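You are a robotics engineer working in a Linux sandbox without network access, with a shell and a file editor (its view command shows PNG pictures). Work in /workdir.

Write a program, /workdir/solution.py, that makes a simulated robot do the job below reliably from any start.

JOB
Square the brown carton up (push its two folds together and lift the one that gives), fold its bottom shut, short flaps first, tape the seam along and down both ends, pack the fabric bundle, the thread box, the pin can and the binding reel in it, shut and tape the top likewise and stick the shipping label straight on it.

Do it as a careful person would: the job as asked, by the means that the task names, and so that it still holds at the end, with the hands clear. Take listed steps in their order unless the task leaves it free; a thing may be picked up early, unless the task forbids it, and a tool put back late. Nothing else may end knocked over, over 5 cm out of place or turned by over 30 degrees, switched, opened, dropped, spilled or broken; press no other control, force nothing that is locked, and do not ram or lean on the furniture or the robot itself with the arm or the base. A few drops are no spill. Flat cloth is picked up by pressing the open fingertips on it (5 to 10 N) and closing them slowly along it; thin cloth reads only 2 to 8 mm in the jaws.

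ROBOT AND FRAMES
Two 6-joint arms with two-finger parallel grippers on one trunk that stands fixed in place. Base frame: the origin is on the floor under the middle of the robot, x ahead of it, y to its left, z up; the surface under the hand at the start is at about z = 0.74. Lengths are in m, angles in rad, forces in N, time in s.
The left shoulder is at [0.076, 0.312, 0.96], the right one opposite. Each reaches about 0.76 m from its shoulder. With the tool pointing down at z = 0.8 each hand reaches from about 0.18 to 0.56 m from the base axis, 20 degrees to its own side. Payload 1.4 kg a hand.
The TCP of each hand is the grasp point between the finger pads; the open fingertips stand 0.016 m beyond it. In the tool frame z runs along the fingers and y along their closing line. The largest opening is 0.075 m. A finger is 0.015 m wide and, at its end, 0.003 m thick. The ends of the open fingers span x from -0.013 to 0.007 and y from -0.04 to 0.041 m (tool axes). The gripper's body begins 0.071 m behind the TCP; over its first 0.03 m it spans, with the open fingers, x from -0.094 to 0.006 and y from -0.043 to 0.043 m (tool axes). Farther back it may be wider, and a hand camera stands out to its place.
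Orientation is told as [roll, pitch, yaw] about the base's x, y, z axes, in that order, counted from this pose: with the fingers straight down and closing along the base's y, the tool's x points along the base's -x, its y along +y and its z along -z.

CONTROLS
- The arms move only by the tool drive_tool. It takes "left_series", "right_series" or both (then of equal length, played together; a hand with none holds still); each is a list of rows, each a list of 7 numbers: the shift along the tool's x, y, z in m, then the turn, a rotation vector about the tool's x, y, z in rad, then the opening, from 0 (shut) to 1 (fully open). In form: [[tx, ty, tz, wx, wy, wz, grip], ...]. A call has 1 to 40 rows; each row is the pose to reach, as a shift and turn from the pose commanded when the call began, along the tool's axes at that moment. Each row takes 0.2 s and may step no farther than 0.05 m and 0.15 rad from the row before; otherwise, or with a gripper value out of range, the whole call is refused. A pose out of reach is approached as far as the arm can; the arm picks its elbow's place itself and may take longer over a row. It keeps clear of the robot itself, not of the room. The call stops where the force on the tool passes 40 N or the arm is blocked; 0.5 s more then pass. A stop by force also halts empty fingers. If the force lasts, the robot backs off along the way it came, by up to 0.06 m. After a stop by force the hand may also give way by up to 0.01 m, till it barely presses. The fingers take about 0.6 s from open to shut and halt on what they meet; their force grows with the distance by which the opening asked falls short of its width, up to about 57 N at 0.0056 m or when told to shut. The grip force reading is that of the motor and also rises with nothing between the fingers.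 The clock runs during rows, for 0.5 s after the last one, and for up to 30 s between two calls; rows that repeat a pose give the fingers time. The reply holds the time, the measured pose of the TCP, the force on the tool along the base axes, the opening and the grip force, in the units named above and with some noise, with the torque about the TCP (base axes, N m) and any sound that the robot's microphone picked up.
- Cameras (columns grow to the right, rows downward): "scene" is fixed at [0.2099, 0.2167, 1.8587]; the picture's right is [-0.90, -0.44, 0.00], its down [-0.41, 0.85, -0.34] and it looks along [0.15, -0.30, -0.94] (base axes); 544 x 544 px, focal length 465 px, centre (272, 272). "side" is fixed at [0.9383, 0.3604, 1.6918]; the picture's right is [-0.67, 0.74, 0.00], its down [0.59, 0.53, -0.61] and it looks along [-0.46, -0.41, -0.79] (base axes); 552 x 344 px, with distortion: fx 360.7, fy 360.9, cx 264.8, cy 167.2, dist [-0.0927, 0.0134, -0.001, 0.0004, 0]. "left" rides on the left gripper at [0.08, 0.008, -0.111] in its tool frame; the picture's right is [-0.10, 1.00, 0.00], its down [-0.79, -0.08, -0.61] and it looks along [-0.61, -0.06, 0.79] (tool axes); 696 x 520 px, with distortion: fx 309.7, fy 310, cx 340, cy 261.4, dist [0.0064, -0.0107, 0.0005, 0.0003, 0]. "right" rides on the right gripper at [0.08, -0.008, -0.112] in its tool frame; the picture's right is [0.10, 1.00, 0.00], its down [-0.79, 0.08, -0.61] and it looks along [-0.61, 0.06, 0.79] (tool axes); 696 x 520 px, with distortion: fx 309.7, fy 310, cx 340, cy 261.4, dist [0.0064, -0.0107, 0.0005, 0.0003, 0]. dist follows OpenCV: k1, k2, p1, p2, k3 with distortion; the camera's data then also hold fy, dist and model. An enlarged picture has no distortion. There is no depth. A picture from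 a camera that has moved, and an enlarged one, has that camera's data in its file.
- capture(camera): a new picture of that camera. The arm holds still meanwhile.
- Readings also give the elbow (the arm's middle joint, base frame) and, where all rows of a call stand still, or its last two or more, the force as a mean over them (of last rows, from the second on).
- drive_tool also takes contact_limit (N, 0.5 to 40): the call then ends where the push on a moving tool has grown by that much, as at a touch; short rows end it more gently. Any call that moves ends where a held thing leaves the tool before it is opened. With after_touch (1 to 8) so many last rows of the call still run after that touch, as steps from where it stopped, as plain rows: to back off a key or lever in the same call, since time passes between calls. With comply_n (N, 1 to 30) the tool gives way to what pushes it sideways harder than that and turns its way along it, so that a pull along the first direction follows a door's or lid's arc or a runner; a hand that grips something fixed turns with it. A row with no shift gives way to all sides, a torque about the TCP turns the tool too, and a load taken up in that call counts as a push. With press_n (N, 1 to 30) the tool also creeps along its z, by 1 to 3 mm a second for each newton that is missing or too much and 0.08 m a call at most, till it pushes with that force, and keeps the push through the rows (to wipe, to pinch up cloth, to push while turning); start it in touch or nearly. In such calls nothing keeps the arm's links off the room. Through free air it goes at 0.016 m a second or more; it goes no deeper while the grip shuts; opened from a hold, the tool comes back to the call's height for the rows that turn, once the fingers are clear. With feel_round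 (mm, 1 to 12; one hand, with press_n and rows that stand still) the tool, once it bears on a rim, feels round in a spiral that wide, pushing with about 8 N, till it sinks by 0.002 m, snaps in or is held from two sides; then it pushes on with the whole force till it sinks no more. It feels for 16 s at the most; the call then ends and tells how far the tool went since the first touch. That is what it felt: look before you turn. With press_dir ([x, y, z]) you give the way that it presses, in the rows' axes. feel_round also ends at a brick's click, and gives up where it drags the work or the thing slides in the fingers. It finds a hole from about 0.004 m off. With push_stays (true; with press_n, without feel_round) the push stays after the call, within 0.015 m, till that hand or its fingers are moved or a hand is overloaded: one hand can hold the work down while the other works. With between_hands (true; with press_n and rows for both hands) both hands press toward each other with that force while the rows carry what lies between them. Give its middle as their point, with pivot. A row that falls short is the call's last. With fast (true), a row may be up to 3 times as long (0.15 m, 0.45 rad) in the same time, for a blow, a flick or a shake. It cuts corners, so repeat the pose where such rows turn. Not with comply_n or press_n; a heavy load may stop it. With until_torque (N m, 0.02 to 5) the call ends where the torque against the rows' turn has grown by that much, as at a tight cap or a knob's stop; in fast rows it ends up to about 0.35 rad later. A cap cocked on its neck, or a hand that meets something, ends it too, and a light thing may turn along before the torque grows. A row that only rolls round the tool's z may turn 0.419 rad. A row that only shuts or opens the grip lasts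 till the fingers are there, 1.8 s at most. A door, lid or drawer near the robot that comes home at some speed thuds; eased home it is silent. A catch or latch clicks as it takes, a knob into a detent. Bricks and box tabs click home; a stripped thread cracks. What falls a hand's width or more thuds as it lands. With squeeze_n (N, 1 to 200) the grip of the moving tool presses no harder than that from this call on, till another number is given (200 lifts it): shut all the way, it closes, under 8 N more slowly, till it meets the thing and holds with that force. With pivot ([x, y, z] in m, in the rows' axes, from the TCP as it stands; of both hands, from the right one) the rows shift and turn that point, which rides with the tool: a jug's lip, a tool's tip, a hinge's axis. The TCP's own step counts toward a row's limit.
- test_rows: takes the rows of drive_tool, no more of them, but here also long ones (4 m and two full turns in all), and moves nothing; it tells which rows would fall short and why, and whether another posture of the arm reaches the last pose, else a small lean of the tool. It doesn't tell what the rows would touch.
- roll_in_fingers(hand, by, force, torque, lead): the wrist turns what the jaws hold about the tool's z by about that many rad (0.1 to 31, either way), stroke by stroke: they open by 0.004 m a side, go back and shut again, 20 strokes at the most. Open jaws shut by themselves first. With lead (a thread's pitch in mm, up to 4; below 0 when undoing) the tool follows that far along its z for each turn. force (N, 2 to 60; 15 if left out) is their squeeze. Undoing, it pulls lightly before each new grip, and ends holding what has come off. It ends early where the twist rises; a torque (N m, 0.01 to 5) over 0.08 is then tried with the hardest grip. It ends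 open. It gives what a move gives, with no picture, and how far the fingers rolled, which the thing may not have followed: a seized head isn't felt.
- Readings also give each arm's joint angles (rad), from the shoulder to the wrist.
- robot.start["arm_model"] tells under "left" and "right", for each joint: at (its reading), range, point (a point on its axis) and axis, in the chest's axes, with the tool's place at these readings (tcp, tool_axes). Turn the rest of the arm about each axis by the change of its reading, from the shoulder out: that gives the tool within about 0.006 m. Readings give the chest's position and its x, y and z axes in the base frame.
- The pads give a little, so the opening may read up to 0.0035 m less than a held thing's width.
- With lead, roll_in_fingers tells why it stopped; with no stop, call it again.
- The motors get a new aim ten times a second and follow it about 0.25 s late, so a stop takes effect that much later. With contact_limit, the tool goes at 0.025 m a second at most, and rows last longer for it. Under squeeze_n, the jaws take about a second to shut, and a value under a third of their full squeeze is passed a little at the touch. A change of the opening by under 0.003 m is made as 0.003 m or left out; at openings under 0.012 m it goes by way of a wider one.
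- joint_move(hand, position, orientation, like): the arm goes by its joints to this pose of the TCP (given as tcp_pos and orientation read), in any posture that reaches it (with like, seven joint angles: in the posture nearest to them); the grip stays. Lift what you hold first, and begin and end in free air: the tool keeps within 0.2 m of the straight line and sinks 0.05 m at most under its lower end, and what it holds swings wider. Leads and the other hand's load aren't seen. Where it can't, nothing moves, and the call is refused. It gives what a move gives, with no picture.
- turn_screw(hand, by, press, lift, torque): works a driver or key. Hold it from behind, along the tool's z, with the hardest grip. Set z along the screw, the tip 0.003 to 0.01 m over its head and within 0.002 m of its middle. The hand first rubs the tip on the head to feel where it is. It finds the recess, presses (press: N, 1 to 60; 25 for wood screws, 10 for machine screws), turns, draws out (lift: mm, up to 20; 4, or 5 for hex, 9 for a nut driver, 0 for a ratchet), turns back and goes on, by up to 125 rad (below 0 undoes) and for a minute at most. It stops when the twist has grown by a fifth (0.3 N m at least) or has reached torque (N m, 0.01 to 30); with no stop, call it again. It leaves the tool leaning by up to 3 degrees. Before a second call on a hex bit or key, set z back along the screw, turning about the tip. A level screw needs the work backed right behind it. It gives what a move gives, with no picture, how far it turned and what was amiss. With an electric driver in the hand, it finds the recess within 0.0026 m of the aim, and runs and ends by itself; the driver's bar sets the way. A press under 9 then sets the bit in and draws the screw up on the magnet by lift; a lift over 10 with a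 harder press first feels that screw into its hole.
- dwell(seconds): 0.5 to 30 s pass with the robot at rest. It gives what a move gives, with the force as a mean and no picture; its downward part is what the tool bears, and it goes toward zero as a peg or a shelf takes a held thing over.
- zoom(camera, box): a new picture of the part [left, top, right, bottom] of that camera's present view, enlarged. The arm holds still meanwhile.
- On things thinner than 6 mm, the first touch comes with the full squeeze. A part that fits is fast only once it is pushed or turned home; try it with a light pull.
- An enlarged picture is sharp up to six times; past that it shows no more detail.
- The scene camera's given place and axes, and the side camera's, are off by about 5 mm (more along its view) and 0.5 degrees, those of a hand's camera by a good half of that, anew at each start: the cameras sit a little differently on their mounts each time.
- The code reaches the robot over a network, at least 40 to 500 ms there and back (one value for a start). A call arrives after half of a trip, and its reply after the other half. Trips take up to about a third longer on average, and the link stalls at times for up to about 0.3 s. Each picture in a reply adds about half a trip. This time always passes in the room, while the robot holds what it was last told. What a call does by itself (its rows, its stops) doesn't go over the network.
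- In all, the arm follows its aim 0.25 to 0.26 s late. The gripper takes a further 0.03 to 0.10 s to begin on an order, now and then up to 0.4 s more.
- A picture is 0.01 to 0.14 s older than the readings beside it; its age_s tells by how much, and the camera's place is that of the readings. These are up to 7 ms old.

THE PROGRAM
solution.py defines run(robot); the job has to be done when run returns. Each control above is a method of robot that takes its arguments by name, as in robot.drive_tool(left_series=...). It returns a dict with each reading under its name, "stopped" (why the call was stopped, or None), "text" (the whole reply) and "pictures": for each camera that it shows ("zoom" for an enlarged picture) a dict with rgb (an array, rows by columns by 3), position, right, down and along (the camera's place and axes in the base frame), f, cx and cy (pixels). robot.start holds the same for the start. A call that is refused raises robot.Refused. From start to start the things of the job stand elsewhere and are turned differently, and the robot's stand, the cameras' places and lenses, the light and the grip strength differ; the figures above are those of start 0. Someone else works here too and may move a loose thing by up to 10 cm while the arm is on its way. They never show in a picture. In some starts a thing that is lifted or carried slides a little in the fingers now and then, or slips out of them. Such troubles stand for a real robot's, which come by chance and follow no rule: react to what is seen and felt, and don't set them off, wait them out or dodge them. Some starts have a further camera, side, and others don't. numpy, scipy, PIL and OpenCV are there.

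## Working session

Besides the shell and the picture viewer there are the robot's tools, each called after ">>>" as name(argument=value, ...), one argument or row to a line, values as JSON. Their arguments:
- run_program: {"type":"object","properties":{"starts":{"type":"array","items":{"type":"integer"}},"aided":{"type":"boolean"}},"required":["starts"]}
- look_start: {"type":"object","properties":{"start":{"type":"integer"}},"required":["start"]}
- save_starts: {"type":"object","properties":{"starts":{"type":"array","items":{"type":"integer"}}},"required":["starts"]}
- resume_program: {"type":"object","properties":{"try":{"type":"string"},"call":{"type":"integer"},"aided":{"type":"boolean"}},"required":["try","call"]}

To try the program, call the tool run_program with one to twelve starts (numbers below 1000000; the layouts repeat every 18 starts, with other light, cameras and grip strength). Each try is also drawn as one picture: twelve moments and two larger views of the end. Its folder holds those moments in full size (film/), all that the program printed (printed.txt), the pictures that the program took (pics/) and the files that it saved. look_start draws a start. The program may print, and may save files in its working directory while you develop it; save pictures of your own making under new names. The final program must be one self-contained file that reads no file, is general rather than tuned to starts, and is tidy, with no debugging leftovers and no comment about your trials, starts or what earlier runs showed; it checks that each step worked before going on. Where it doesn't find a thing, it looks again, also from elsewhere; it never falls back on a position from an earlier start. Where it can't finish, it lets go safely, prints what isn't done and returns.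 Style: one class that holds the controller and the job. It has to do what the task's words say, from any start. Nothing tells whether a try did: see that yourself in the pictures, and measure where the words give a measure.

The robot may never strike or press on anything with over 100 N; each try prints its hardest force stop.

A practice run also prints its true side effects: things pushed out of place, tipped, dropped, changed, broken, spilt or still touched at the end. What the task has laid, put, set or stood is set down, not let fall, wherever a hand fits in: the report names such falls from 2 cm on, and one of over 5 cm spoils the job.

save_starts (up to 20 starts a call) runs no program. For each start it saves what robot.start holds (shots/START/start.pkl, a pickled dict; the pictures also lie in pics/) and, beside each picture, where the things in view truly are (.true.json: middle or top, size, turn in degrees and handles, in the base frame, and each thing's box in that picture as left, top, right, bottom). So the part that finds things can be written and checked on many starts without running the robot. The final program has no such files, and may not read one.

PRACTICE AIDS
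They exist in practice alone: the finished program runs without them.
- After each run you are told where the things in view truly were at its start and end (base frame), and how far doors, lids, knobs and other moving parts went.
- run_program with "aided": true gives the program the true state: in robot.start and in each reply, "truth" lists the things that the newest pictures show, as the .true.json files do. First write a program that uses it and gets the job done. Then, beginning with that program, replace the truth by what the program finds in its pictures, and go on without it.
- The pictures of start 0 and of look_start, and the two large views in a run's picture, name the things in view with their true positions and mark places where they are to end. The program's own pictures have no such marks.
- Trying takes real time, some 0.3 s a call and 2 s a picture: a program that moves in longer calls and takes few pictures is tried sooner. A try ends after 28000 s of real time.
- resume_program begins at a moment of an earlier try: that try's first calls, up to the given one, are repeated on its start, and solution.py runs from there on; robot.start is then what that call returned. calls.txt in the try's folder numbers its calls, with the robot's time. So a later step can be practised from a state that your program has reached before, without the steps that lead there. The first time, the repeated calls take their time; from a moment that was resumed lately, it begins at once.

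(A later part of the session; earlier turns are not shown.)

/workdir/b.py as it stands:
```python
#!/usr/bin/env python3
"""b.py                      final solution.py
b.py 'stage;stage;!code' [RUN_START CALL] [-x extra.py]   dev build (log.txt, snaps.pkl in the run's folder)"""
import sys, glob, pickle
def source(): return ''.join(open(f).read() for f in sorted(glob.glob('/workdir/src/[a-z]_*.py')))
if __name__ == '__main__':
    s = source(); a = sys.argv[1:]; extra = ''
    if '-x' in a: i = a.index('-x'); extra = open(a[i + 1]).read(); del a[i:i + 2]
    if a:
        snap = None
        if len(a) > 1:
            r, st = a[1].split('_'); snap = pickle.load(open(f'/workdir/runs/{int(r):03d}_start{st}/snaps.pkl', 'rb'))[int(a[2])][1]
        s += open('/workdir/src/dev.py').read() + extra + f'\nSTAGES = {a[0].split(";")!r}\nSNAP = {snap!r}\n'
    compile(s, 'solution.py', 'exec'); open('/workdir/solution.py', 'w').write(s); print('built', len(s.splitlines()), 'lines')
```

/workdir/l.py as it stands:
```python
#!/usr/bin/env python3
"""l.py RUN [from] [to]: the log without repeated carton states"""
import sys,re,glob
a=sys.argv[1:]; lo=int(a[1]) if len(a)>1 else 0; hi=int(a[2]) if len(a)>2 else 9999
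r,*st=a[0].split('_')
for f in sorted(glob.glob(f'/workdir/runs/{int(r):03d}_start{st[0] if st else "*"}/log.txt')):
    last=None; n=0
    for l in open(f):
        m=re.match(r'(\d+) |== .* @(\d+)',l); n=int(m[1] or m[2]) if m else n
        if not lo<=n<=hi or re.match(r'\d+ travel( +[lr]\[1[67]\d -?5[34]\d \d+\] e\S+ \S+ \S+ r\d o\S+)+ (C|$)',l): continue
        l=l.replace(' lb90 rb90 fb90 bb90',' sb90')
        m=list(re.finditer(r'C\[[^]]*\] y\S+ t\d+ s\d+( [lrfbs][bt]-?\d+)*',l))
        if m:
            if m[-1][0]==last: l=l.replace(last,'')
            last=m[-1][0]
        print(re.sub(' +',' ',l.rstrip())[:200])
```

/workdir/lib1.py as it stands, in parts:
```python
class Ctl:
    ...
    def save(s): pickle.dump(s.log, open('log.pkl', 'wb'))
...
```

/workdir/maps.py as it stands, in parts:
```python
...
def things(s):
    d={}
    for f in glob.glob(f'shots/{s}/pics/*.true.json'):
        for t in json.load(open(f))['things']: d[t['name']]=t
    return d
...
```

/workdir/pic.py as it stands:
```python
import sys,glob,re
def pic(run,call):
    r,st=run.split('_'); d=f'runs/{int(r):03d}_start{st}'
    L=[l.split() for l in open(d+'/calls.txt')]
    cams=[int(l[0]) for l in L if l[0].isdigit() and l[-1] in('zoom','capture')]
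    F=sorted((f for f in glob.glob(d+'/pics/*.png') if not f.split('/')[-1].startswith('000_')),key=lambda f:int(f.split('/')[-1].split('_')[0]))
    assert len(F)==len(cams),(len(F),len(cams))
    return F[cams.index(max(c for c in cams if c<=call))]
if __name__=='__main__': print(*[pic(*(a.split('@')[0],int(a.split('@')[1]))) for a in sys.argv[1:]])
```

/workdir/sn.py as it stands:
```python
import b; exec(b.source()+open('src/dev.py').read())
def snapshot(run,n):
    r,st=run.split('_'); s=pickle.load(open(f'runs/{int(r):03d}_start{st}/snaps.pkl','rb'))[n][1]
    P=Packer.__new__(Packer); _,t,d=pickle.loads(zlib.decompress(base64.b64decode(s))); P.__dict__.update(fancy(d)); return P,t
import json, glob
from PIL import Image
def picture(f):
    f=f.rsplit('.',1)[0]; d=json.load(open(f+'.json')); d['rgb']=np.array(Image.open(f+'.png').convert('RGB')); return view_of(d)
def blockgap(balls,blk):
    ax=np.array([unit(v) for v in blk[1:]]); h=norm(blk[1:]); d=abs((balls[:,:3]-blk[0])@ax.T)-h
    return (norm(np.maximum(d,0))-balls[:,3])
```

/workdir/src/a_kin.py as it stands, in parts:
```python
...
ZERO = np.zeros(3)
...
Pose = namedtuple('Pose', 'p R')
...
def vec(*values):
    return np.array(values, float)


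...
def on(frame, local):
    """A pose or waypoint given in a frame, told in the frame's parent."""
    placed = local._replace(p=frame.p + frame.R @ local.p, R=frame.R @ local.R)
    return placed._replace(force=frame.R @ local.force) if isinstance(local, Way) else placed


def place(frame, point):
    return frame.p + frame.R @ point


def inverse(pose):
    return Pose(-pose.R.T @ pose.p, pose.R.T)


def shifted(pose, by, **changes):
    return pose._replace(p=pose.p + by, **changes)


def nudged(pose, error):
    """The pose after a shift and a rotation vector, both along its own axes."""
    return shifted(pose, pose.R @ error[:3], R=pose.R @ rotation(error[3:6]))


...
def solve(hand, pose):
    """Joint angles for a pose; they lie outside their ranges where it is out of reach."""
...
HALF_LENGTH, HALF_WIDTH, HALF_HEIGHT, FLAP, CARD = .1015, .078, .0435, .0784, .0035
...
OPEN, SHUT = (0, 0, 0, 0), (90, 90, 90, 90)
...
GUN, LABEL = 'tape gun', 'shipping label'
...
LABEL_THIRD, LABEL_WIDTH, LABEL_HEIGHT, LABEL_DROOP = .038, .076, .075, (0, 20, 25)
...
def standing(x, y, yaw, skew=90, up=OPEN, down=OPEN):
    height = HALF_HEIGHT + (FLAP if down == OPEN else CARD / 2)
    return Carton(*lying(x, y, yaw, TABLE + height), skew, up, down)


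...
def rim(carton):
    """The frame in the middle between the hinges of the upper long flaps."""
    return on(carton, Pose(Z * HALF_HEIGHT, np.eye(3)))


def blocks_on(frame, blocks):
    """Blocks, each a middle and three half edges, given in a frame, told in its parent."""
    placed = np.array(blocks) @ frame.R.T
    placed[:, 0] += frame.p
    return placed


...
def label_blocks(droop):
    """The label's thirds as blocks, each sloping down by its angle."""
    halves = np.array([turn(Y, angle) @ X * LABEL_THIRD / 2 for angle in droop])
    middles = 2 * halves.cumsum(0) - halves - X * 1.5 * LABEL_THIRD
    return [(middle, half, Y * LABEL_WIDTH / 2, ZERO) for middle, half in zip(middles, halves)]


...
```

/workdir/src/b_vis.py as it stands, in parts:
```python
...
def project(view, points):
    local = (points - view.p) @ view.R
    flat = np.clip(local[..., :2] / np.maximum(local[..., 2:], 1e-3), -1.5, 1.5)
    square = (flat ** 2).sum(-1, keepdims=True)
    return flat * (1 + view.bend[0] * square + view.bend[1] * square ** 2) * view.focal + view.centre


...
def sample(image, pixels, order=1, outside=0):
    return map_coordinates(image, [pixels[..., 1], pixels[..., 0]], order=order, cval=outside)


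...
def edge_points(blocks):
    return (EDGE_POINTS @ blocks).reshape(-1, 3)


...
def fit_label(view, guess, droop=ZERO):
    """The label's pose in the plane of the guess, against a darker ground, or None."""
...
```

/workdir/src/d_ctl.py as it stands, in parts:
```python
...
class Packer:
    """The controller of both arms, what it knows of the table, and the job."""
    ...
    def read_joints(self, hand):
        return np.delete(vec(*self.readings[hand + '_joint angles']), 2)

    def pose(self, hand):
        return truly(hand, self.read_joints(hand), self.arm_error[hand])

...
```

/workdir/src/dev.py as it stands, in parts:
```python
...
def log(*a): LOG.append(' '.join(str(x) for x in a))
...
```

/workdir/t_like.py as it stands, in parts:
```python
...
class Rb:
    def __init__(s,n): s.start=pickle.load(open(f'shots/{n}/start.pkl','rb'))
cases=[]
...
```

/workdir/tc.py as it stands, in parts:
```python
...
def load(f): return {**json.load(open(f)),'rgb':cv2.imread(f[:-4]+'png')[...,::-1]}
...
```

>>> run_program(
  starts=[3,5,6,10,11,12],
  aided=true,
)

```text
start 3: the program ran to its end; ended at 1065 s after 425 calls; force stops 0; side effects: none; picture: runs/081_start3/film.png
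truly, at the start (base frame, m): brown carton middle [0.545, -0.106, 0.742], turned -126.0 degrees; fabric bundle middle [0.432, 0.191, 0.756], turned -159.0 degrees; brown carton inside top [0.514, -0.084, 0.821], turned -126.0 degrees; thread box middle [0.42, 0.054, 0.755], turned -120.0 degrees; pin can middle [0.344, -0.315, 0.753], turned -68.0 degrees; binding reel middle [0.292, -0.455, 0.757], turned 132.0 degrees; shipping label middle [0.659, 0.099, 0.815], turned -133.0 degrees; brown carton back bottom flap middle [0.386, -0.183, 0.751], turned to 0.0 degrees (shut 90.0, open 0.0); brown carton back wall middle [0.453, -0.232, 0.751], turned to 178.0 degrees (shut 90.0, open 0.0); brown carton front bottom flap middle [0.477, -0.057, 0.742], turned to 0.0 degrees (shut 90.0, open 0.0); brown carton left bottom flap middle [0.494, -0.04, 0.748], turned to 0.0 degrees (shut 90.0, open 0.0); brown carton back top flap middle [0.52, -0.281, 0.751], turned to 0.0 degrees (shut 90.0, open 0.0); brown carton left wall middle [0.558, -0.087, 0.748], turned to 2.0 degrees (shut 90.0, open 0.0); brown carton front top flap middle [0.612, -0.155, 0.742], turned to 0.0 degrees (shut 90.0, open 0.0); brown carton left top flap middle [0.623, -0.133, 0.748], turned to 0.0 degrees (shut 90.0, open 0.0)
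truly, at the end (base frame, m): brown carton middle [0.534, -0.031, 0.785], turned -66.0 degrees; fabric bundle middle [0.482, -0.015, 0.763], turned 112.0 degrees; brown carton inside top [0.461, -0.063, 0.748], turned -66.0 degrees; thread box middle [0.423, -0.033, 0.762], turned 112.0 degrees; pin can middle [0.523, -0.104, 0.76], turned 160.0 degrees; binding reel middle [0.467, -0.115, 0.764], turned 154.0 degrees; shipping label middle [0.659, 0.099, 0.815], turned -133.0 degrees; red tape gun middle [0.395, -0.504, 0.769], turned 21.0 degrees
truly, parts that move: brown carton back bottom flap turns from 90 (shut) to 0 (open) degrees: 0 at the start, -7.5 to 90.3 on the way, 90 at the end; brown carton back wall turns from 90 (shut) to 0 (open) degrees: 178 at the start, 45 to 178 on the way, 90.2 at the end; brown carton front bottom flap turns from 90 (shut) to 0 (open) degrees: 0 at the start, -5.2 to 90.3 on the way, 90 at the end; brown carton left bottom flap turns from 90 (shut) to 0 (open) degrees: 0 at the start, 0 to 143.7 on the way, 89.7 at the end; brown carton back top flap turns from 90 (shut) to 0 (open) degrees: 0 at the start, -6.8 to 90.3 on the way, 90.2 at the end; brown carton left wall turns from 90 (shut) to 0 (open) degrees: 2 at the start, 2 to 135 on the way, 89.8 at the end; brown carton front top flap turns from 90 (shut) to 0 (open) degrees: 0 at the start, -13.8 to 90.3 on the way, 90.3 at the end; brown carton left top flap turns from 90 (shut) to 0 (open) degrees: 0 at the start, -1.1 to 123 on the way, 90 at the end
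lay_label 383 the label is not in the jaws
lay_label 396 the label is not in the jaws
lay_label 409 the label is not in the jaws
lay_label 422 the label is not in the jaws
Stopped, as the label is not in the jaws. Still to do: stick the label on.

start 5: the program ran to its end; ended at 1048 s after 404 calls; force stops 0; side effects: none; picture: runs/081_start5/film.png
truly, at the start (base frame, m): brown carton middle [0.499, 0.164, 0.742], turned -90.0 degrees; fabric bundle middle [0.415, 0.359, 0.756], turned 75.0 degrees; brown carton inside top [0.462, 0.164, 0.821], turned -90.0 degrees; thread box middle [0.518, 0.42, 0.755], turned -93.0 degrees; pin can middle [0.438, -0.167, 0.753], turned -144.0 degrees; binding reel middle [0.44, -0.312, 0.757], turned 58.0 degrees; shipping label middle [0.635, 0.4, 0.815], turned -76.0 degrees
truly, at the end (base frame, m): brown carton middle [0.522, 0.005, 0.785], turned -67.0 degrees; fabric bundle middle [0.468, 0.024, 0.763], turned -70.0 degrees; brown carton inside top [0.448, -0.026, 0.748], turned -67.0 degrees; thread box middle [0.413, -0.002, 0.762], turned 113.0 degrees; pin can middle [0.516, -0.065, 0.76], turned 103.0 degrees; binding reel middle [0.46, -0.07, 0.764], turned 110.0 degrees; shipping label middle [0.407, -0.038, 0.831], turned -157.0 degrees
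truly, parts that move: brown carton left bottom flap turns from 90 (shut) to 0 (open) degrees: 0 at the start, 0 to 143.8 on the way, 89.7 at the end; brown carton front bottom flap turns from 90 (shut) to 0 (open) degrees: 0 at the start, -4.5 to 90.3 on the way, 90 at the end; brown carton left wall turns from 90 (shut) to 0 (open) degrees: 2 at the start, 2 to 135 on the way, 89.6 at the end; brown carton left top flap turns from 90 (shut) to 0 (open) degrees: 0 at the start, -1.5 to 123.6 on the way, 89.9 at the end; brown carton front top flap turns from 90 (shut) to 0 (open) degrees: 0 at the start, -15.7 to 90.3 on the way, 90.2 at the end; brown carton back bottom flap turns from 90 (shut) to 0 (open) degrees: 0 at the start, -7.5 to 90.3 on the way, 90 at the end; brown carton back wall turns from 90 (shut) to 0 (open) degrees: 178 at the start, 45 to 178 on the way, 90.4 at the end; brown carton right bottom flap turns from 90 (shut) to 0 (open) degrees: -0 at the start, -0.3 to 144.5 on the way, 89.8 at the end
make_room 68 the jaws have missed the pin can

start 6: the program ran to its end; ended at 935 s after 360 calls; force stops 1, the hardest at 40 N; side effects: wr charms on the floor; wr threads on the floor; wr pins on the floor; picture: runs/081_start6/film.png
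truly, at the start (base frame, m): brown carton middle [0.505, 0.148, 0.742], turned -85.0 degrees; fabric bundle middle [0.358, 0.318, 0.756], turned -87.0 degrees; brown carton inside top [0.467, 0.145, 0.821], turned -85.0 degrees; thread box middle [0.486, 0.345, 0.755], turned -91.0 degrees; pin can middle [0.461, -0.346, 0.753], turned -111.0 degrees; binding reel middle [0.399, -0.196, 0.757], turned -11.0 degrees; shipping label middle [0.576, 0.357, 0.815], turned -85.0 degrees; brown carton back bottom flap middle [0.434, -0.014, 0.751], turned to 0.0 degrees (shut 90.0, open 0.0); brown carton right bottom flap middle [0.44, -0.037, 0.744], turned to -0.0 degrees (shut 90.0, open 0.0); brown carton left bottom flap middle [0.423, 0.166, 0.748], turned to 0.0 degrees (shut 90.0, open 0.0); brown carton front bottom flap middle [0.421, 0.142, 0.742], turned to 0.0 degrees (shut 90.0, open 0.0); brown carton back wall middle [0.517, -0.007, 0.751], turned to 178.0 degrees (shut 90.0, open 0.0); brown carton left wall middle [0.503, 0.172, 0.748], turned to 2.0 degrees (shut 90.0, open 0.0); brown carton left top flap middle [0.582, 0.178, 0.748], turned to 0.0 degrees (shut 90.0, open 0.0); brown carton back top flap middle [0.6, 0.0, 0.751], turned to 0.0 degrees (shut 90.0, open 0.0); label feeder middle [0.602, 0.359, 0.777], turned -85.0 degrees
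truly, at the end (base frame, m): brown carton middle [0.296, -0.22, 0.181], turned -75.0 degrees; fabric bundle middle [0.169, -0.236, 0.054], turned 118.0 degrees; thread box middle [0.237, -0.197, 0.047], turned 118.0 degrees; pin can middle [0.243, -0.275, 0.027], turned -92.0 degrees; binding reel middle [0.442, -0.073, 0.757], turned 81.0 degrees; shipping label middle [0.576, 0.357, 0.815], turned -85.0 degrees
truly, parts that move: brown carton back bottom flap turns from 90 (shut) to 0 (open) degrees: 0 at the start, -8 to 90.3 on the way, 90.2 at the end; brown carton right bottom flap turns from 90 (shut) to 0 (open) degrees: -0 at the start, -0 to 144.2 on the way, 89.9 at the end; brown carton left bottom flap turns from 90 (shut) to 0 (open) degrees: 0 at the start, -0.6 to 145.1 on the way, 89.9 at the end; brown carton front bottom flap turns from 90 (shut) to 0 (open) degrees: 0 at the start, -5.9 to 90.3 on the way, 90.1 at the end; brown carton back wall turns from 90 (shut) to 0 (open) degrees: 178 at the start, 45 to 178 on the way, 92.5 at the end; brown carton left wall turns from 90 (shut) to 0 (open) degrees: 2 at the start, 2 to 135 on the way, 87.5 at the end; brown carton left top flap turns from 90 (shut) to 0 (open) degrees: 0 at the start, -16.2 to 0.3 on the way, -15.6 at the end; brown carton back top flap turns from 90 (shut) to 0 (open) degrees: 0 at the start, -1.2 to 48.2 on the way, 44.8 at the end
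make_room 64 the binding reel has moved
open_carton 118 a move was stopped in row 3 (left hand): the force on the tool passed its limit at 40 N (the readings are from after the stop); the commanded pose is 
pack 354 the carton does not look as it should
Stopped, as the carton does not look as it should. Still to do: pack it, shut its top, tape its top, stick the label on.

start 10: the program ran to its end; ended at 1101 s after 426 calls; force stops 0; side effects: none; picture: runs/081_start10/film.png
truly, at the start (base frame, m): brown carton middle [0.516, 0.256, 0.742], turned -86.0 degrees; fabric bundle middle [0.41, 0.45, 0.756], turned -82.0 degrees; brown carton inside top [0.478, 0.254, 0.821], turned -86.0 degrees; thread box middle [0.5, 0.453, 0.755], turned -92.0 degrees; pin can middle [0.399, -0.073, 0.753], turned 116.0 degrees; binding reel middle [0.435, -0.223, 0.757], turned -34.0 degrees; shipping label middle [0.591, 0.464, 0.815], turned -86.0 degrees; brown carton back bottom flap middle [0.443, 0.096, 0.751], turned to 0.0 degrees (shut 90.0, open 0.0); brown carton right bottom flap middle [0.448, 0.072, 0.744], turned to -0.0 degrees (shut 90.0, open 0.0); brown carton back wall middle [0.526, 0.101, 0.751], turned to 178.0 degrees (shut 90.0, open 0.0); brown carton front bottom flap middle [0.433, 0.251, 0.742], turned to 0.0 degrees (shut 90.0, open 0.0); brown carton left bottom flap middle [0.435, 0.275, 0.748], turned to 0.0 degrees (shut 90.0, open 0.0); brown carton back top flap middle [0.609, 0.106, 0.751], turned to 0.0 degrees (shut 90.0, open 0.0); brown carton left wall middle [0.514, 0.28, 0.748], turned to 2.0 degrees (shut 90.0, open 0.0)
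truly, at the end (base frame, m): brown carton middle [0.536, 0.006, 0.785], turned -67.0 degrees; fabric bundle middle [0.483, 0.028, 0.763], turned 114.0 degrees; brown carton inside top [0.463, -0.026, 0.748], turned -67.0 degrees; thread box middle [0.428, 0.0, 0.762], turned 113.0 degrees; pin can middle [0.525, -0.066, 0.76], turned -158.0 degrees; binding reel middle [0.465, -0.079, 0.764], turned -11.0 degrees; shipping label middle [0.424, -0.038, 0.831], turned -156.0 degrees
truly, parts that move: brown carton back bottom flap turns from 90 (shut) to 0 (open) degrees: 0 at the start, -8.1 to 90.3 on the way, 90 at the end; brown carton right bottom flap turns from 90 (shut) to 0 (open) degrees: -0 at the start, -0.7 to 140.8 on the way, 89.8 at the end; brown carton back wall turns from 90 (shut) to 0 (open) degrees: 178 at the start, 45 to 178 on the way, 90.2 at the end; brown carton front bottom flap turns from 90 (shut) to 0 (open) degrees: 0 at the start, -5 to 90.3 on the way, 90 at the end; brown carton left bottom flap turns from 90 (shut) to 0 (open) degrees: 0 at the start, -0.2 to 147 on the way, 89.7 at the end; brown carton back top flap turns from 90 (shut) to 0 (open) degrees: 0 at the start, -6.1 to 90.3 on the way, 90.2 at the end; brown carton left wall turns from 90 (shut) to 0 (open) degrees: 2 at the start, 2 to 135 on the way, 89.8 at the end; brown carton left top flap turns from 90 (shut) to 0 (open) degrees: 0 at the start, -1.5 to 123.7 on the way, 89.9 at the end

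start 11: the program ran to its end; ended at 1128 s after 434 calls; force stops 0; side effects: none; picture: runs/081_start11/film.png
truly, at the start (base frame, m): brown carton middle [0.536, 0.155, 0.742], turned -112.0 degrees; fabric bundle middle [0.29, 0.394, 0.756], turned 111.0 degrees; brown carton inside top [0.501, 0.169, 0.821], turned -112.0 degrees; thread box middle [0.337, 0.273, 0.755], turned -86.0 degrees; pin can middle [0.419, -0.115, 0.753], turned -60.0 degrees; binding reel middle [0.475, -0.225, 0.757], turned -65.0 degrees; shipping label middle [0.479, 0.455, 0.815], turned -91.0 degrees; brown carton back bottom flap middle [0.4, 0.041, 0.751], turned to 0.0 degrees (shut 90.0, open 0.0); brown carton right bottom flap middle [0.395, 0.018, 0.744], turned to -0.0 degrees (shut 90.0, open 0.0); brown carton left bottom flap middle [0.471, 0.206, 0.748], turned to 0.0 degrees (shut 90.0, open 0.0); brown carton front bottom flap middle [0.458, 0.186, 0.742], turned to 0.0 degrees (shut 90.0, open 0.0); brown carton back wall middle [0.477, 0.01, 0.751], turned to 178.0 degrees (shut 90.0, open 0.0); label feeder middle [0.505, 0.454, 0.777], turned -91.0 degrees; brown carton left wall middle [0.544, 0.177, 0.748], turned to 2.0 degrees (shut 90.0, open 0.0); brown carton back top flap middle [0.555, -0.021, 0.751], turned to 0.0 degrees (shut 90.0, open 0.0); brown carton left top flap middle [0.618, 0.147, 0.748], turned to 0.0 degrees (shut 90.0, open 0.0)
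truly, at the end (base frame, m): brown carton middle [0.533, 0.013, 0.785], turned -66.0 degrees; fabric bundle middle [0.48, 0.028, 0.763], turned -67.0 degrees; brown carton inside top [0.46, -0.02, 0.748], turned -66.0 degrees; thread box middle [0.423, 0.006, 0.762], turned 114.0 degrees; pin can middle [0.524, -0.061, 0.76], turned -63.0 degrees; binding reel middle [0.464, -0.072, 0.764], turned 136.0 degrees; shipping label middle [0.421, -0.032, 0.831], turned -156.0 degrees; red tape gun middle [0.473, -0.38, 0.769], turned -70.0 degrees; label feeder middle [0.505, 0.454, 0.777], turned -91.0 degrees
truly, parts that move: brown carton back bottom flap turns from 90 (shut) to 0 (open) degrees: 0 at the start, -8.3 to 90.3 on the way, 90 at the end; brown carton right bottom flap turns from 90 (shut) to 0 (open) degrees: -0 at the start, -0.4 to 146.7 on the way, 89.8 at the end; brown carton left bottom flap turns from 90 (shut) to 0 (open) degrees: 0 at the start, 0 to 147.1 on the way, 89.7 at the end; brown carton front bottom flap turns from 90 (shut) to 0 (open) degrees: 0 at the start, -4.4 to 90.3 on the way, 90 at the end; brown carton back wall turns from 90 (shut) to 0 (open) degrees: 178 at the start, 45 to 178 on the way, 90.3 at the end; brown carton left wall turns from 90 (shut) to 0 (open) degrees: 2 at the start, 2 to 135 on the way, 89.7 at the end; brown carton back top flap turns from 90 (shut) to 0 (open) degrees: 0 at the start, -8.3 to 90.3 on the way, 90.1 at the end; brown carton left top flap turns from 90 (shut) to 0 (open) degrees: 0 at the start, -1.3 to 123.6 on the way, 89.8 at the end
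tape 208 the tape does not cover the seam

start 12: the program ran to its end; ended at 772 s after 317 calls; force stops 0; side effects: none; picture: runs/081_start12/film.png
truly, at the start (base frame, m): brown carton middle [0.529, 0.113, 0.742], turned -92.0 degrees; fabric bundle middle [0.444, 0.317, 0.756], turned -88.0 degrees; brown carton inside top [0.491, 0.115, 0.821], turned -92.0 degrees; thread box middle [0.534, 0.31, 0.755], turned -98.0 degrees; pin can middle [0.394, -0.249, 0.753], turned -139.0 degrees; binding reel middle [0.389, -0.336, 0.757], turned 57.0 degrees; shipping label middle [0.625, 0.311, 0.815], turned -92.0 degrees; brown carton back bottom flap middle [0.439, -0.039, 0.751], turned to 0.0 degrees (shut 90.0, open 0.0); brown carton right bottom flap middle [0.442, -0.063, 0.744], turned to -0.0 degrees (shut 90.0, open 0.0); brown carton back wall middle [0.522, -0.043, 0.751], turned to 178.0 degrees (shut 90.0, open 0.0); brown carton front bottom flap middle [0.445, 0.117, 0.742], turned to 0.0 degrees (shut 90.0, open 0.0); brown carton left bottom flap middle [0.45, 0.14, 0.748], turned to 0.0 degrees (shut 90.0, open 0.0); brown carton back top flap middle [0.605, -0.046, 0.751], turned to 0.0 degrees (shut 90.0, open 0.0); brown carton left wall middle [0.53, 0.137, 0.748], turned to 2.0 degrees (shut 90.0, open 0.0); brown carton front top flap middle [0.612, 0.11, 0.742], turned to 0.0 degrees (shut 90.0, open 0.0); brown carton left top flap middle [0.609, 0.133, 0.748], turned to 0.0 degrees (shut 90.0, open 0.0)
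truly, at the end (base frame, m): brown carton middle [0.404, -0.051, 0.862], turned -38.0 degrees; fabric bundle middle [0.456, 0.384, 0.756], turned -124.0 degrees; brown carton inside top [0.453, 0.012, 0.9], turned -38.0 degrees; thread box middle [0.536, 0.496, 0.755], turned -90.0 degrees; pin can middle [0.394, -0.249, 0.753], turned -139.0 degrees; binding reel middle [0.389, -0.336, 0.757], turned 57.0 degrees; shipping label middle [0.625, 0.311, 0.815], turned -92.0 degrees; red tape gun middle [0.476, -0.454, 0.769], turned -110.0 degrees
truly, parts that move: brown carton back bottom flap turns from 90 (shut) to 0 (open) degrees: 0 at the start, -7.7 to 90.3 on the way, 90.3 at the end; brown carton right bottom flap turns from 90 (shut) to 0 (open) degrees: -0 at the start, -0.2 to 145.6 on the way, 88.2 at the end; brown carton back wall turns from 90 (shut) to 0 (open) degrees: 178 at the start, 45 to 178 on the way, 91.6 at the end; brown carton front bottom flap turns from 90 (shut) to 0 (open) degrees: 0 at the start, -1.6 to 90.3 on the way, 90.3 at the end; brown carton left bottom flap turns from 90 (shut) to 0 (open) degrees: 0 at the start, 0 to 146.1 on the way, 90 at the end; brown carton back top flap turns from 90 (shut) to 0 (open) degrees: 0 at the start, -0.3 to 6.4 on the way, 0.5 at the end; brown carton left wall turns from 90 (shut) to 0 (open) degrees: 2 at the start, 2 to 135 on the way, 88.4 at the end; brown carton front top flap turns from 90 (shut) to 0 (open) degrees: 0 at the start, -4.8 to 2.7 on the way, 1.2 at the end
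tape 212 the tape does not cover the seam
tape 247 the tape does not cover the seam
tape 282 the tape does not cover the seam
tape 317 the tape does not cover the seam
Stopped, as the tape does not cover the seam. Still to do: tape its bottom, pack it, shut its top, tape its top, stick the label on.
```

```bash
cd /workdir; ./l.py 81_12 176 213 | cut -c1-190; echo; ./l.py 81_11 185 208 | cut -c1-190; echo;  ./l.py 81_11 220 243 | grep -v "grip\|put" | cut -c1-190
```

```text
176 press_long_flaps l[483 50 963] e[-1 0 -1] r1 o1.2 r[397 -54 963] e[1 1 -1] r0 o2.3 C[448 -18 862] y51 t90 s88 lb88 rb88 fb46 bb46
178 SEEN C[454 -17 862] y50.6 s90.0 up(47, 85, 47, 85) fit 0.76 true 0s
== tape @178
179 SEEN tape gun [489 -449] y-111 true [480 -447 769] y-111.0 t0
180 travel r[490 -396 805] e[2 1 2] r0 o60.4
181 like 0.88 [-2 -2 0]
182 pick r[487 -399 755] e[0 0 1] r0 o60.4
183 grip r[487 -399 754] e[0 0 0] r0 o21.8
184 pick r[484 -401 800] e[-3 -1 -4] r1 o21.8
185 travel l[418 10 982] e[-1 -2 1] r1 o74.8
186 hold_seam l[416 10 902] e[-3 -1 -7] r1 o74.2 C[448 -18 862] y51 t90 s88 lb90 rb88 fb90 bb90
187 travel r[569 -113 852] e[-3 0 -4] r1 o21.8 C[450 -17 862] y51 t90 s88 lb90 rb88 fb90 bb90
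188 hub [ 3.6 -0.5 4. ]
189 roll r[543 -93 852] e[-1 -2 -3] r1 o21.8 ROLLER [-3 -117 -53]
190 roll r[541 -93 893] e[-5 -3 -9] r2 o21.8 C[448 -16 863] y51 t90 s88 lb90 rb88 fb90 bb90 heard: rip, rip ROLLER [-6 -115 -13]
191 roll r[520 -71 918] e[-27 18 -2] r5 o21.8 C[450 -17 862] y51 t90 s88 lb90 rb88 fb90 bb90 ROLLER [-3 -84 12]
192 roll r[468 -30 916] e[-4 -2 -5] r1 o21.8 heard: rip, rip, rip ROLLER [-4 -18 10]
193 end_tape l[419 12 944] e[-2 -2 -1] r1 o74.8
194 end_tape l[447 70 934] e[-1 1 -1] r0 o2.4
195 end_tape l[447 72 908] e[-1 2 -2] r1 o1.3 C[449 -18 862] y51 t90 s88 lb90 rb88 fb90 bb90
196 roll r[412 23 923] e[23 -17 2] r10 o21.8 C[448 -18 862] y51 t90 s88 lb90 rb88 fb90 bb90 heard: rip, rip, rip, rip
197 roll r[391 33 923] e[2 -7 2] r1 o21.8 heard: rip ROLLER [-4 81 18]
198 roll r[364 62 906] e[-1 2 -3] r0 o21.8 heard: rip ROLLER [1 121 0]
199 roll r[368 53 893] e[2 -6 -1] r1 o21.8 heard: rip ROLLER [-3 112 -13]
200 roll r[367 54 845] e[1 -5 0] r1 o21.8 heard: rip ROLLER [-3 113 -60]
201 roll r[372 58 857] e[9 -3 13] r3 o21.8 C[449 -18 862] y52 t90 s88 lb90 rb88 fb90 bb90 heard: snap ROLLER [4 111 -49]
202 roll r[342 79 849] e[0 1 -2] r1 o21.8 C[449 -19 862] y52 t90 s88 lb90 rb88 fb90 bb90 ROLLER [0 148 -57]
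203 cut_tape r[341 81 953] e[-2 3 -2] r0 o21.8 C[448 -19 862] y52 t90 s88 lb90 rb88 fb90 bb90
204 cut_tape l[447 71 941] e[-1 2 -5] r1 o22.5 C[448 -6 874] y52 t90 s88 lb90 rb88 fb90 bb90
206 travel r[485 -404 804] e[-2 0 1] r0 o21.8 C[440 1 862] y51 t90 s88 lb90 rb88 fb90 bb90
207 put r[485 -405 761] e[-1 -2 7] r1 o21.8
208 put r[482 -406 756] e[-4 -2 3] r1 o21.8
209 grip r[485 -404 755] e[-1 -1 1] r1 o59.8
210 put r[487 -404 802] e[0 -1 -1] r1 o59.8
212 SEEN C[446 2 862] y49.0 s90.0 up(90, 90, 90, 90) fit 0.71 true 0s
212 taped 0.65
FAILED RuntimeError('the tape does not cover the seam')
213 SEEN C[446 2 862] y49.0 s90.0 up(90, 90, 90, 90) fit 0.71 true 0s
== tape @213

185 roll r[547 -88 892] e[-6 -6 -9] r2 o21.8 C[468 -14 862] y52 t90 s88 sb90 heard: rip ROLLER [-8 -116 -13]
186 roll r[548 -82 917] e[-5 0 -3] r2 o21.8 heard: rip ROLLER [-3 -113 11]
187 roll r[520 -64 920] e[-33 19 -6] r6 o21.8 ROLLER [-6 -79 14]
188 roll r[478 -25 919] e[1 -3 -2] r1 o21.8 heard: rip, rip, rip ROLLER [-2 -22 13]
189 end_tape l[425 18 943] e[-1 -1 -2] r1 o74.9
190 end_tape l[452 75 935] e[1 0 -1] r1 o2.6
191 end_tape l[450 76 908] e[-1 1 -2] r1 o1.3
192 roll r[419 24 920] e[25 -21 0] r12 o21.8 heard: rip, snap, rip
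193 roll r[395 37 921] e[2 -7 0] r1 o21.8 heard: rip ROLLER [-4 81 15]
194 roll r[365 62 901] e[-3 -2 -7] r1 o21.8 heard: rip ROLLER [-3 120 -4]
195 roll r[372 49 891] e[3 -14 -3] r2 o21.8 heard: rip ROLLER [-9 106 -15]
196 roll r[372 51 843] e[2 -12 -2] r2 o21.8 heard: rip ROLLER [-8 108 -62]
197 roll r[376 55 853] e[9 -10 10] r3 o21.8 heard: snap ROLLER [-3 106 -52]
198 roll r[344 79 846] e[-2 -2 -5] r1 o21.8 ROLLER [-3 147 -60]
199 cut_tape r[345 83 950] e[-1 1 -6] r0 o21.8
200 cut_tape l[451 76 944] e[0 1 -2] r1 o22.7 C[470 -14 862] y52 t90 s88 sb90
202 travel r[430 -343 801] e[-3 -3 -1] r1 o21.8
203 put r[432 -345 757] e[0 -5 5] r1 o21.8
204 put r[430 -345 754] e[-2 -5 2] r2 o21.8
205 grip r[430 -342 752] e[-3 -1 0] r1 o59.8
206 put r[433 -340 801] e[0 0 -1] r1 o59.8
208 SEEN C[461 -16 862] y51.4 s90.0 up(90, 90, 90, 90) fit 0.80 true 0s
208 taped 0.80
FAILED RuntimeError('the tape does not cover the seam')

220 roll r[547 -92 849] e[-5 -2 -7] r1 o21.8 C[470 -14 862] y52 t90 s88 sb90 ROLLER [-5 -115 -57]
221 roll r[548 -91 891] e[-5 -6 -10] r2 o21.8 heard: rip ROLLER [-8 -117 -14]
222 roll r[548 -82 919] e[-5 3 -1] r1 o21.8 heard: rip ROLLER [-1 -111 13]
223 roll r[521 -66 921] e[-32 19 -5] r6 o21.8 ROLLER [-6 -80 15]
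224 roll r[477 -27 918] e[-1 -3 -3] r1 o21.8 C[470 -15 862] y52 t90 s88 sb90 heard: rip, rip, rip ROLLER [-3 -21 13]
225 end_tape l[427 18 943] e[0 0 -3] r0 o72.6 C[470 -14 862] y52 t90 s88 sb90
226 end_tape l[452 74 934] e[-1 0 -1] r0 o1.9
227 end_tape l[452 75 908] e[-2 1 -1] r1 o0.6
228 roll r[416 26 922] e[21 -18 1] r10 o21.8 heard: rip, rip, rip, rip, rip
229 roll r[396 39 922] e[1 -5 1] r1 o21.8 heard: rip ROLLER [-3 83 17]
230 roll r[369 64 903] e[-1 0 -5] r1 o21.8 heard: rip ROLLER [0 120 -2]
231 roll r[373 50 890] e[1 -13 -4] r2 o21.8 heard: rip ROLLER [-9 108 -16]
232 roll r[372 50 843] e[1 -12 -2] r2 o21.8 heard: rip ROLLER [-9 109 -62]
233 roll r[377 55 852] e[8 -10 8] r3 o21.8 C[470 -15 862] y52 t90 s88 sb90 heard: snap ROLLER [-2 108 -54]
234 roll r[346 78 845] e[-3 -3 -5] r1 o21.8 ROLLER [-4 147 -60]
235 cut_tape r[346 81 950] e[-2 0 -5] r1 o21.8
236 cut_tape l[453 74 945] e[0 0 0] r1 o22.4 C[471 -14 862] y52 t90 s88 sb90
238 travel r[429 -341 800] e[-3 0 -2] r1 o21.8
```

```bash
cd /workdir && grep taped runs/081*/log.txt; python3 - <<'E'
from pic import pic
from PIL import Image
fs=[pic('81_12',212),pic('81_12',317),pic('81_11',208),pic('81_11',244)]
W=Image.new('RGB',(1400,350))
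for i,f in enumerate(fs):
    im=Image.open(f); w,h=im.size; W.paste(im.crop((w*.24,h*.24,w*.76,h*.76)).resize((350,350)),(i*350,0))
W.save('v/a.png')
E
```

```text
runs/081_start10/log.txt:203   taped 1.00
runs/081_start10/log.txt:217   taped 0.00
runs/081_start10/log.txt:397   taped 1.00
runs/081_start11/log.txt:208   taped 0.80
runs/081_start11/log.txt:244   taped 1.00
runs/081_start11/log.txt:263   taped 0.00
runs/081_start11/log.txt:405   taped 1.00
runs/081_start12/log.txt:212   taped 0.65
runs/081_start12/log.txt:247   taped 0.70
runs/081_start12/log.txt:282   taped 0.75
runs/081_start12/log.txt:317   taped 0.75
runs/081_start3/log.txt:217   taped 1.00
runs/081_start3/log.txt:232   taped 0.00
runs/081_start3/log.txt:363   taped 1.00
runs/081_start5/log.txt:211   taped 1.00
runs/081_start5/log.txt:235   taped 0.00
runs/081_start5/log.txt:371   taped 1.00
runs/081_start6/log.txt:238   taped 1.00
runs/081_start6/log.txt:257   taped 0.00
```

View /workdir/v/a.png

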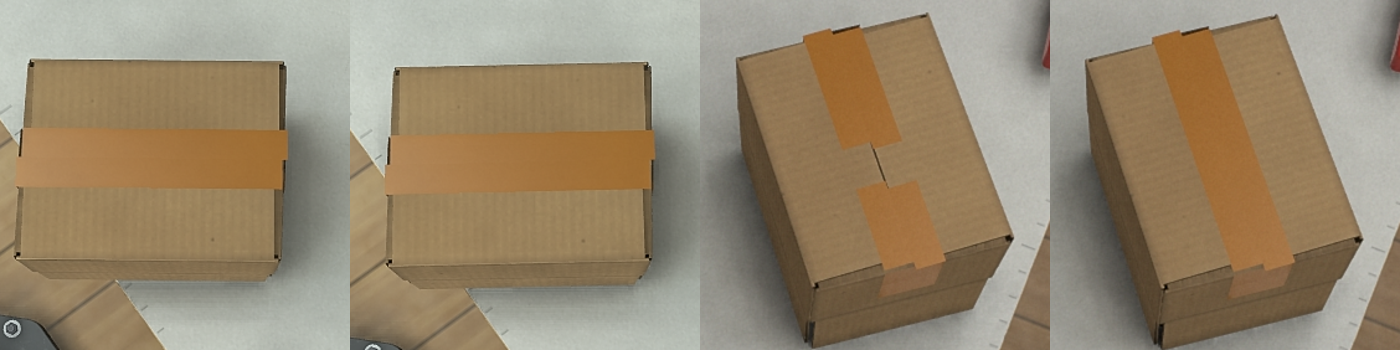

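```bash
cd /workdir && export OMP_NUM_THREADS=1 && cat > t_tape.py <<'E'
from sn import *
from pic import pic
import re
for d in sorted(glob.glob('runs/07[89]_start*')+glob.glob('runs/08*_start*')):
    run=str(int(d[5:8]))+'_'+d.split('start')[1]; S=pickle.load(open(d+'/snaps.pkl','rb')); P,_=snapshot(run,max(S)); out=[]
    for l in open(d+'/log.txt'):
        if m:=re.match(r'(\d+) +SEEN C\[(-?\d+) (-?\d+) (\d+)\] y(\S+) s(\S+) up(\(.*\)) fit (\S+)',l): last=m
        if t:=re.match(r'(\d+) +taped (\S+)',l):
            m=last; x,y,z=(int(m[i])/1000 for i in (2,3,4)); c=standing(x,y,float(m[5]),90,SHUT,OPEN if z>.8 else SHUT)
            try: v=nudged(picture(pic(run,int(m[1]))),P.scene_error)
            except Exception: continue
            points = np.array([[place(rim(c), vec(x, y, CARD)) for x in (-.06, -.005, .005, .06)] for y in np.linspace(-.088, .088, 20)])
            im=cv2.GaussianBlur(v.image,(0,0),.8); red=sample(im[...,0]-im[...,1],project(v,points)); q=red[:,1:3].min(1)/np.median(red[:,::3])
            out.append(f'{t[2]}:{q.min():.2f}/{np.median(q):.2f}')
    if out: print(run,*out)
E
python3 t_tape.py; ./l.py 81_3 364 397 | cut -c1-170
```

```text
78_15 1.00:1.99/2.04 0.00:0.89/0.92 0.00:0.94/1.00
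78_2 0.95:1.70/1.80
78_7 1.00:2.01/2.08
78_9 1.00:1.88/1.90 0.00:0.90/0.92 1.00:1.84/1.91
80_0 1.00:2.00/2.03 0.00:0.90/0.91 1.00:2.04/2.07
80_4 1.00:1.85/1.89 0.00:0.86/0.88 1.00:1.84/1.91
80_6 1.00:1.92/1.94 0.00:0.91/0.93
80_8 0.95:1.79/1.90 0.00:0.91/0.94 1.00:1.76/1.88
81_10 1.00:1.77/1.88 0.00:0.90/0.92 1.00:1.79/1.89
81_11 0.80:0.96/1.83 1.00:1.78/1.87 0.00:0.88/0.93 1.00:1.75/1.85
81_12 0.65:1.58/1.76 0.70:1.60/1.77 0.75:1.62/1.76 0.75:1.64/1.78
81_3 1.00:1.85/1.91 0.00:0.91/0.93 1.00:1.83/1.93
81_5 1.00:1.81/1.92 0.00:0.89/0.95 1.00:1.80/1.96
81_6 1.00:1.91/1.95 0.00:0.89/0.93
364 SEEN C[455 -66 785] y49.8 s90.0 up(90, 90, 90, 90) fit 0.82 true C[460 -67 785] y50 t90 s90 sb90 lt90 rt90 ft90 bt90 0s
365 travel l[427 22 879] e[-1 0 15] r1 o10.1 r[420 -412 923] e[-62 -257 59] r69 o24.4
366 travel l[426 23 862] e[-2 0 -2] r1 o0.0 r[481 -157 864] e[-1 -3 -1] r1 o0.0
367 drag l[468 33 829] e[-7 3 -5] r1 o0.0 r[436 -154 834] e[1 -4 0] r1 o0.0 C[460 -64 785] y26 t90 s90 sb90 lt90 rt90 ft90 bt90
368 drag l[474 30 863] e[-1 -1 -2] r0 o0.0 r[436 -150 866] e[1 1 2] r0 o0.0
370 SEEN C[455 -63 785] y25.4 s90.0 up(90, 90, 90, 90) fit 0.83 true 0s
371 travel l[465 30 862] e[-1 1 -2] r1 o0.0 r[442 -155 865] e[-1 -1 1] r1 o0.0
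372 drag l[468 33 828] e[-8 3 -7] r2 o0.0 r[435 -153 833] e[0 -3 -1] r1 o0.0 C[461 -64 785] y24 t90 s90 sb90 lt90 rt90 ft90 bt90
373 drag l[474 31 862] e[-1 1 -2] r0 o0.0 r[436 -152 866] e[1 -1 1] r0 o0.0
375 SEEN C[455 -62 785] y23.6 s90.0 up(90, 90, 90, 90) fit 0.83 true 0s
376 SEEN shipping label [653 99] y-43 true [659 99 815] y-133.0 t0
377 travel l[587 160 849] e[0 0 -1] r0 o29.6
378 labelfit ('[641 110 815]', '[-16 0 0]', -0.0) true [659 99 815] y-133.0 z[814 816]
379 take_label l[606 143 817] e[0 0 2] r0 o29.6
380 grip l[606 143 816] e[0 -1 1] r0 o0.0
381 take_label l[616 134 922] e[0 0 -3] r0 o0.0
382 travel l[412 -55 911] e[0 0 -1] r1 o0.0
383 labelfit None true [659 99 815] y-133.0 z[814 816]
FAILED RuntimeError('the label is not in the jaws')
384 let_go l[411 -56 908] e[-1 -1 -3] r0 o15.1
385 let_go l[389 -4 931] e[0 0 -1] r0 o15.1
387 SEEN C[455 -62 785] y23.5 s90.0 up(90, 90, 90, 90) fit 0.83 true 0s
== lay_label @387
388 SEEN C[455 -62 785] y23.5 s90.0 up(90, 90, 90, 90) fit 0.83 true 0s
389 SEEN shipping label [653 99] y-43 true [659 99 815] y-133.0 t0
390 travel l[586 159 849] e[-2 -2 -1] r0 o29.9
391 labelfit ('[642 110 815]', '[-16 0 0]', 0.1) true [659 99 815] y-133.0 z[814 816]
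392 take_label l[607 144 816] e[0 0 1] r0 o29.9
393 grip l[606 144 815] e[0 0 0] r0 o0.0
394 take_label l[616 134 923] e[0 0 -2] r0 o0.0
395 travel l[408 -55 913] e[-3 0 1] r0 o0.0
396 labelfit None true [659 99 815] y-133.0 z[814 816]
FAILED RuntimeError('the label is not in the jaws')
397 let_go l[406 -54 909] e[-2 1 -4] r1 o15.1
```

```bash
cd /workdir && ./l.py 81_6 258 356 | grep -v "grip\|travel" | cut -c1-170 | tail -62
```

```text
259 stand_up r[392 -13 897] e[1 1 0] r0 o52.7
261 stand_up r[534 -10 870] e[0 -1 3] r0 o2.4 C[454 -22 787] y0 t90 s88 sb90 ft-4
263 stand_up r[531 -56 909] e[-2 -1 -5] r1 o37.4
265 SEEN C[455 -24 785] y1.5 s90.0 up(0, 0, 0, 0) fit 0.77 true 0s
== pack('fabric bundle') @265
266 SEEN fabric bundle [358 313] y93 true [358 318 756] y-87.0 t0
268 like 0.90 [-2 0 0]
269 pick l[356 310 756] e[-1 -2 -1] r0 o75.1
271 pick l[357 312 806] e[0 0 -1] r0 o53.0
273 pack l[494 18 776] e[0 -1 4] r0 o53.0 C[454 -24 785] y0 t90 s88 sb90 ft-3
275 pack l[460 11 954] e[6 -7 4] r3 o60.9
277 SEEN C[460 -27 785] y3.7 s90.0 up(0, 0, 0, 0) fit 0.78 true C[458 -24 785] y3 t90 s88 sb90 ft-3 0s
== pack('thread box') @277
278 SEEN thread box [486 340] y89 true [486 345 755] y-91.0 t0
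279 SEEN thread box [486 340] y89 true [486 345 755] y-91.0 t0
281 drag l[423 377 770] e[-3 1 -2] r1 o0.0
282 drag l[427 378 804] e[0 1 2] r1 o0.0
284 SEEN thread box [426 378] y95 true [426 383 755] y-84.0 t0
286 like 0.73 [0 2 0]
287 pick l[425 378 754] e[-2 0 0] r1 o75.1
289 pick l[425 379 803] e[-1 1 -1] r0 o44.9
291 pack l[432 14 771] e[0 0 2] r1 o44.9 the left forearm leant on something, up to 8 N
293 pack l[457 17 942] e[0 1 -4] r1 o54.1
295 SEEN C[460 -27 785] y4.1 s90.0 up(0, 0, 0, 0) fit 0.81 true 0s
== pack('pin can') @295
296 SEEN pin can [461 -345] y90 true [461 -346 753] y-111.0 t0
298 like 0.83 [-4 -2 0]
299 pick r[455 -349 750] e[-1 0 0] r0 o73.4
301 pick r[456 -349 799] e[-1 0 -1] r1 o50.3
303 pack r[502 -86 764] e[-2 0 -1] r1 o50.3
305 pack r[463 -89 939] e[-1 0 -4] r0 o60.2
307 SEEN C[460 -27 785] y3.8 s90.0 up(0, 0, 0, 0) fit 0.78 true 0s
== pack('binding reel') @307
308 SEEN binding reel None true [466 -575 757] y47.0 t0
312 SEEN binding reel [496 17] y0 true [466 -575 757] y47.0 t0
313 SEEN binding reel [496 17] y0 true [466 -575 757] y47.0 t0
315 anchor r[521 32 861] e[25 15 55] r9 o0.0 C[462 -15 785] y1 t90 s88 sb90 ft-3 bt23
316 drag r[510 36 864] e[54 19 88] r17 o0.0 C[458 -15 796] y1 t98 s88 sb90 ft-5 bt37
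317 drag r[495 36 870] e[39 19 64] r13 o0.0 C[457 -14 795] y1 t97 s88 sb90 ft-3 bt22
319 SEEN binding reel [466 34] y0 true [466 -575 757] y47.0 t0
320 SEEN binding reel [466 34] y0 true [466 -575 757] y47.0 t0
322 anchor r[491 45 851] e[25 11 45] r8 o0.0
323 drag r[446 32 847] e[30 48 71] r16 o0.0 C[426 -1 796] y23 t99 s88 sb90 ft-5 bt45
324 drag r[432 16 839] e[15 31 33] r8 o0.0 C[418 -6 795] y25 t99 s88 sb90 ft-3 bt47
326 SEEN binding reel [383 2] y0 true [466 -575 757] y47.0 t0
327 SEEN binding reel [383 2] y0 true [466 -575 757] y47.0 t0
329 anchor r[398 34 844] e[15 33 38] r9 o0.0 C[338 -52 783] y-9 t103 s88 sb90 lt-11 ft-3 bt32
330 drag r[414 32 824] e[-3 50 48] r12 o0.0 C[340 -52 783] y-8 t102 s88 sb90 lt-16 ft-4 bt48
331 drag r[417 20 830] e[0 39 24] r10 o0.0 C[340 -57 783] y-10 t102 s88 sb90 lt-16 ft-3 bt45
333 SEEN binding reel None true [466 -575 757] y47.0 t0
337 SEEN binding reel None true [466 -575 757] y47.0 t0
339 SEEN binding reel None true [466 -575 757] y47.0 t0
341 SEEN binding reel [458 -578] y0 true [466 -575 757] y47.0 t0
344 like 0.85 [2 2 0]
345 pick r[457 -577 759] e[-2 0 1] r0 o75.1
347 pick r[457 -577 804] e[-2 1 -4] r1 o54.4
349 pack r[440 -76 774] e[-1 1 0] r0 o54.4
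351 pack r[464 -76 949] e[0 0 -3] r0 o63.2
FAILED RuntimeError('the carton does not look as it should')
```

```bash
cd /workdir && export OMP_NUM_THREADS=1 && grep -h "leant" runs/08[01]*/log.txt runs/078*/log.txt | cut -c1-60,61-220 | awk '{print $1,$2,$(NF-9),$(NF-8),$(NF-7),$(NF-1)}' | sort -k2 | head -40; grep -h "labelfit" runs/08[01]*/log.txt runs/078*/log.txt | grep "815\]'," | cut -c1-120; cat > t_lab.py <<'E'
from sn import *
from pic import pic
class Rb:
    def __init__(s,n): s.start=pickle.load(open(f'shots/{n}/start.pkl','rb'))
def handview(run,call,h,P):
    m0=Packer(Rb(int(run.split('_')[1]))).mount; v=picture(pic(run,call)); q=solve(h,on(Pose(v.p,v.R),inverse(m0[h])))
    P.readings[h+'_joint angles']=np.insert(q,2,0)
    return v._replace(**on(P.pose(h),P.mount[h])._asdict())
if __name__=='__main__':
    run='81_3'; P,_=snapshot(run,387); v=handview(run,378,'left',P); g=shifted(P.things[LABEL],Z*LABEL_HEIGHT); r=fit_label(v,g)
    im=(np.clip(v.image*.7,0,1)*255).astype(np.uint8)
    for p,c in ((g,(255,0,0)),(r,(0,255,0))):
        for x in project(v,edge_points(blocks_on(p,label_blocks(ZERO)))): cv2.circle(im,tuple(map(int,x)),1,c,-1)
    Image.fromarray(im[60:460,100:600]).save('v/a.png')
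E
python3 t_lab.py
```

```text
303 grip the right forearm 4
291 pack the left forearm 8
304 pack the right forearm 4
349   labelfit ('[565 244 815]', '[-2 1 0]', 0.1) true [575 243 815] y-98.0 z[814 816]
362   labelfit ('[662 244 815]', '[0 1 0]', 0.0) true [672 247 815] y-115.0 z[814 816]
391   labelfit ('[585 438 815]', '[0 1 0]', 0.1) true [597 444 815] y-77.0 z[814 816]
407   labelfit ('[587 461 815]', '[7 2 0]', -0.1) true [591 464 815] y-86.0 z[814 816]
415   labelfit ('[468 449 815]', '[-2 1 0]', 0.1) true [479 455 815] y-91.0 z[814 816]
378   labelfit ('[641 110 815]', '[-16 0 0]', -0.0) true [659 99 815] y-133.0 z[814 816]
391   labelfit ('[642 110 815]', '[-16 0 0]', 0.1) true [659 99 815] y-133.0 z[814 816]
404   labelfit ('[646 109 815]', '[-12 3 0]', 0.3) true [659 99 815] y-133.0 z[814 816]
417   labelfit ('[643 110 815]', '[-15 1 0]', 0.1) true [659 99 815] y-133.0 z[814 816]
386   labelfit ('[648 410 815]', '[13 4 0]', 0.6) true [635 400 815] y-76.0 z[814 816]
403   labelfit ('[534 277 815]', '[-4 5 0]', 0.3) true [543 277 815] y-90.0 z[814 816]
```

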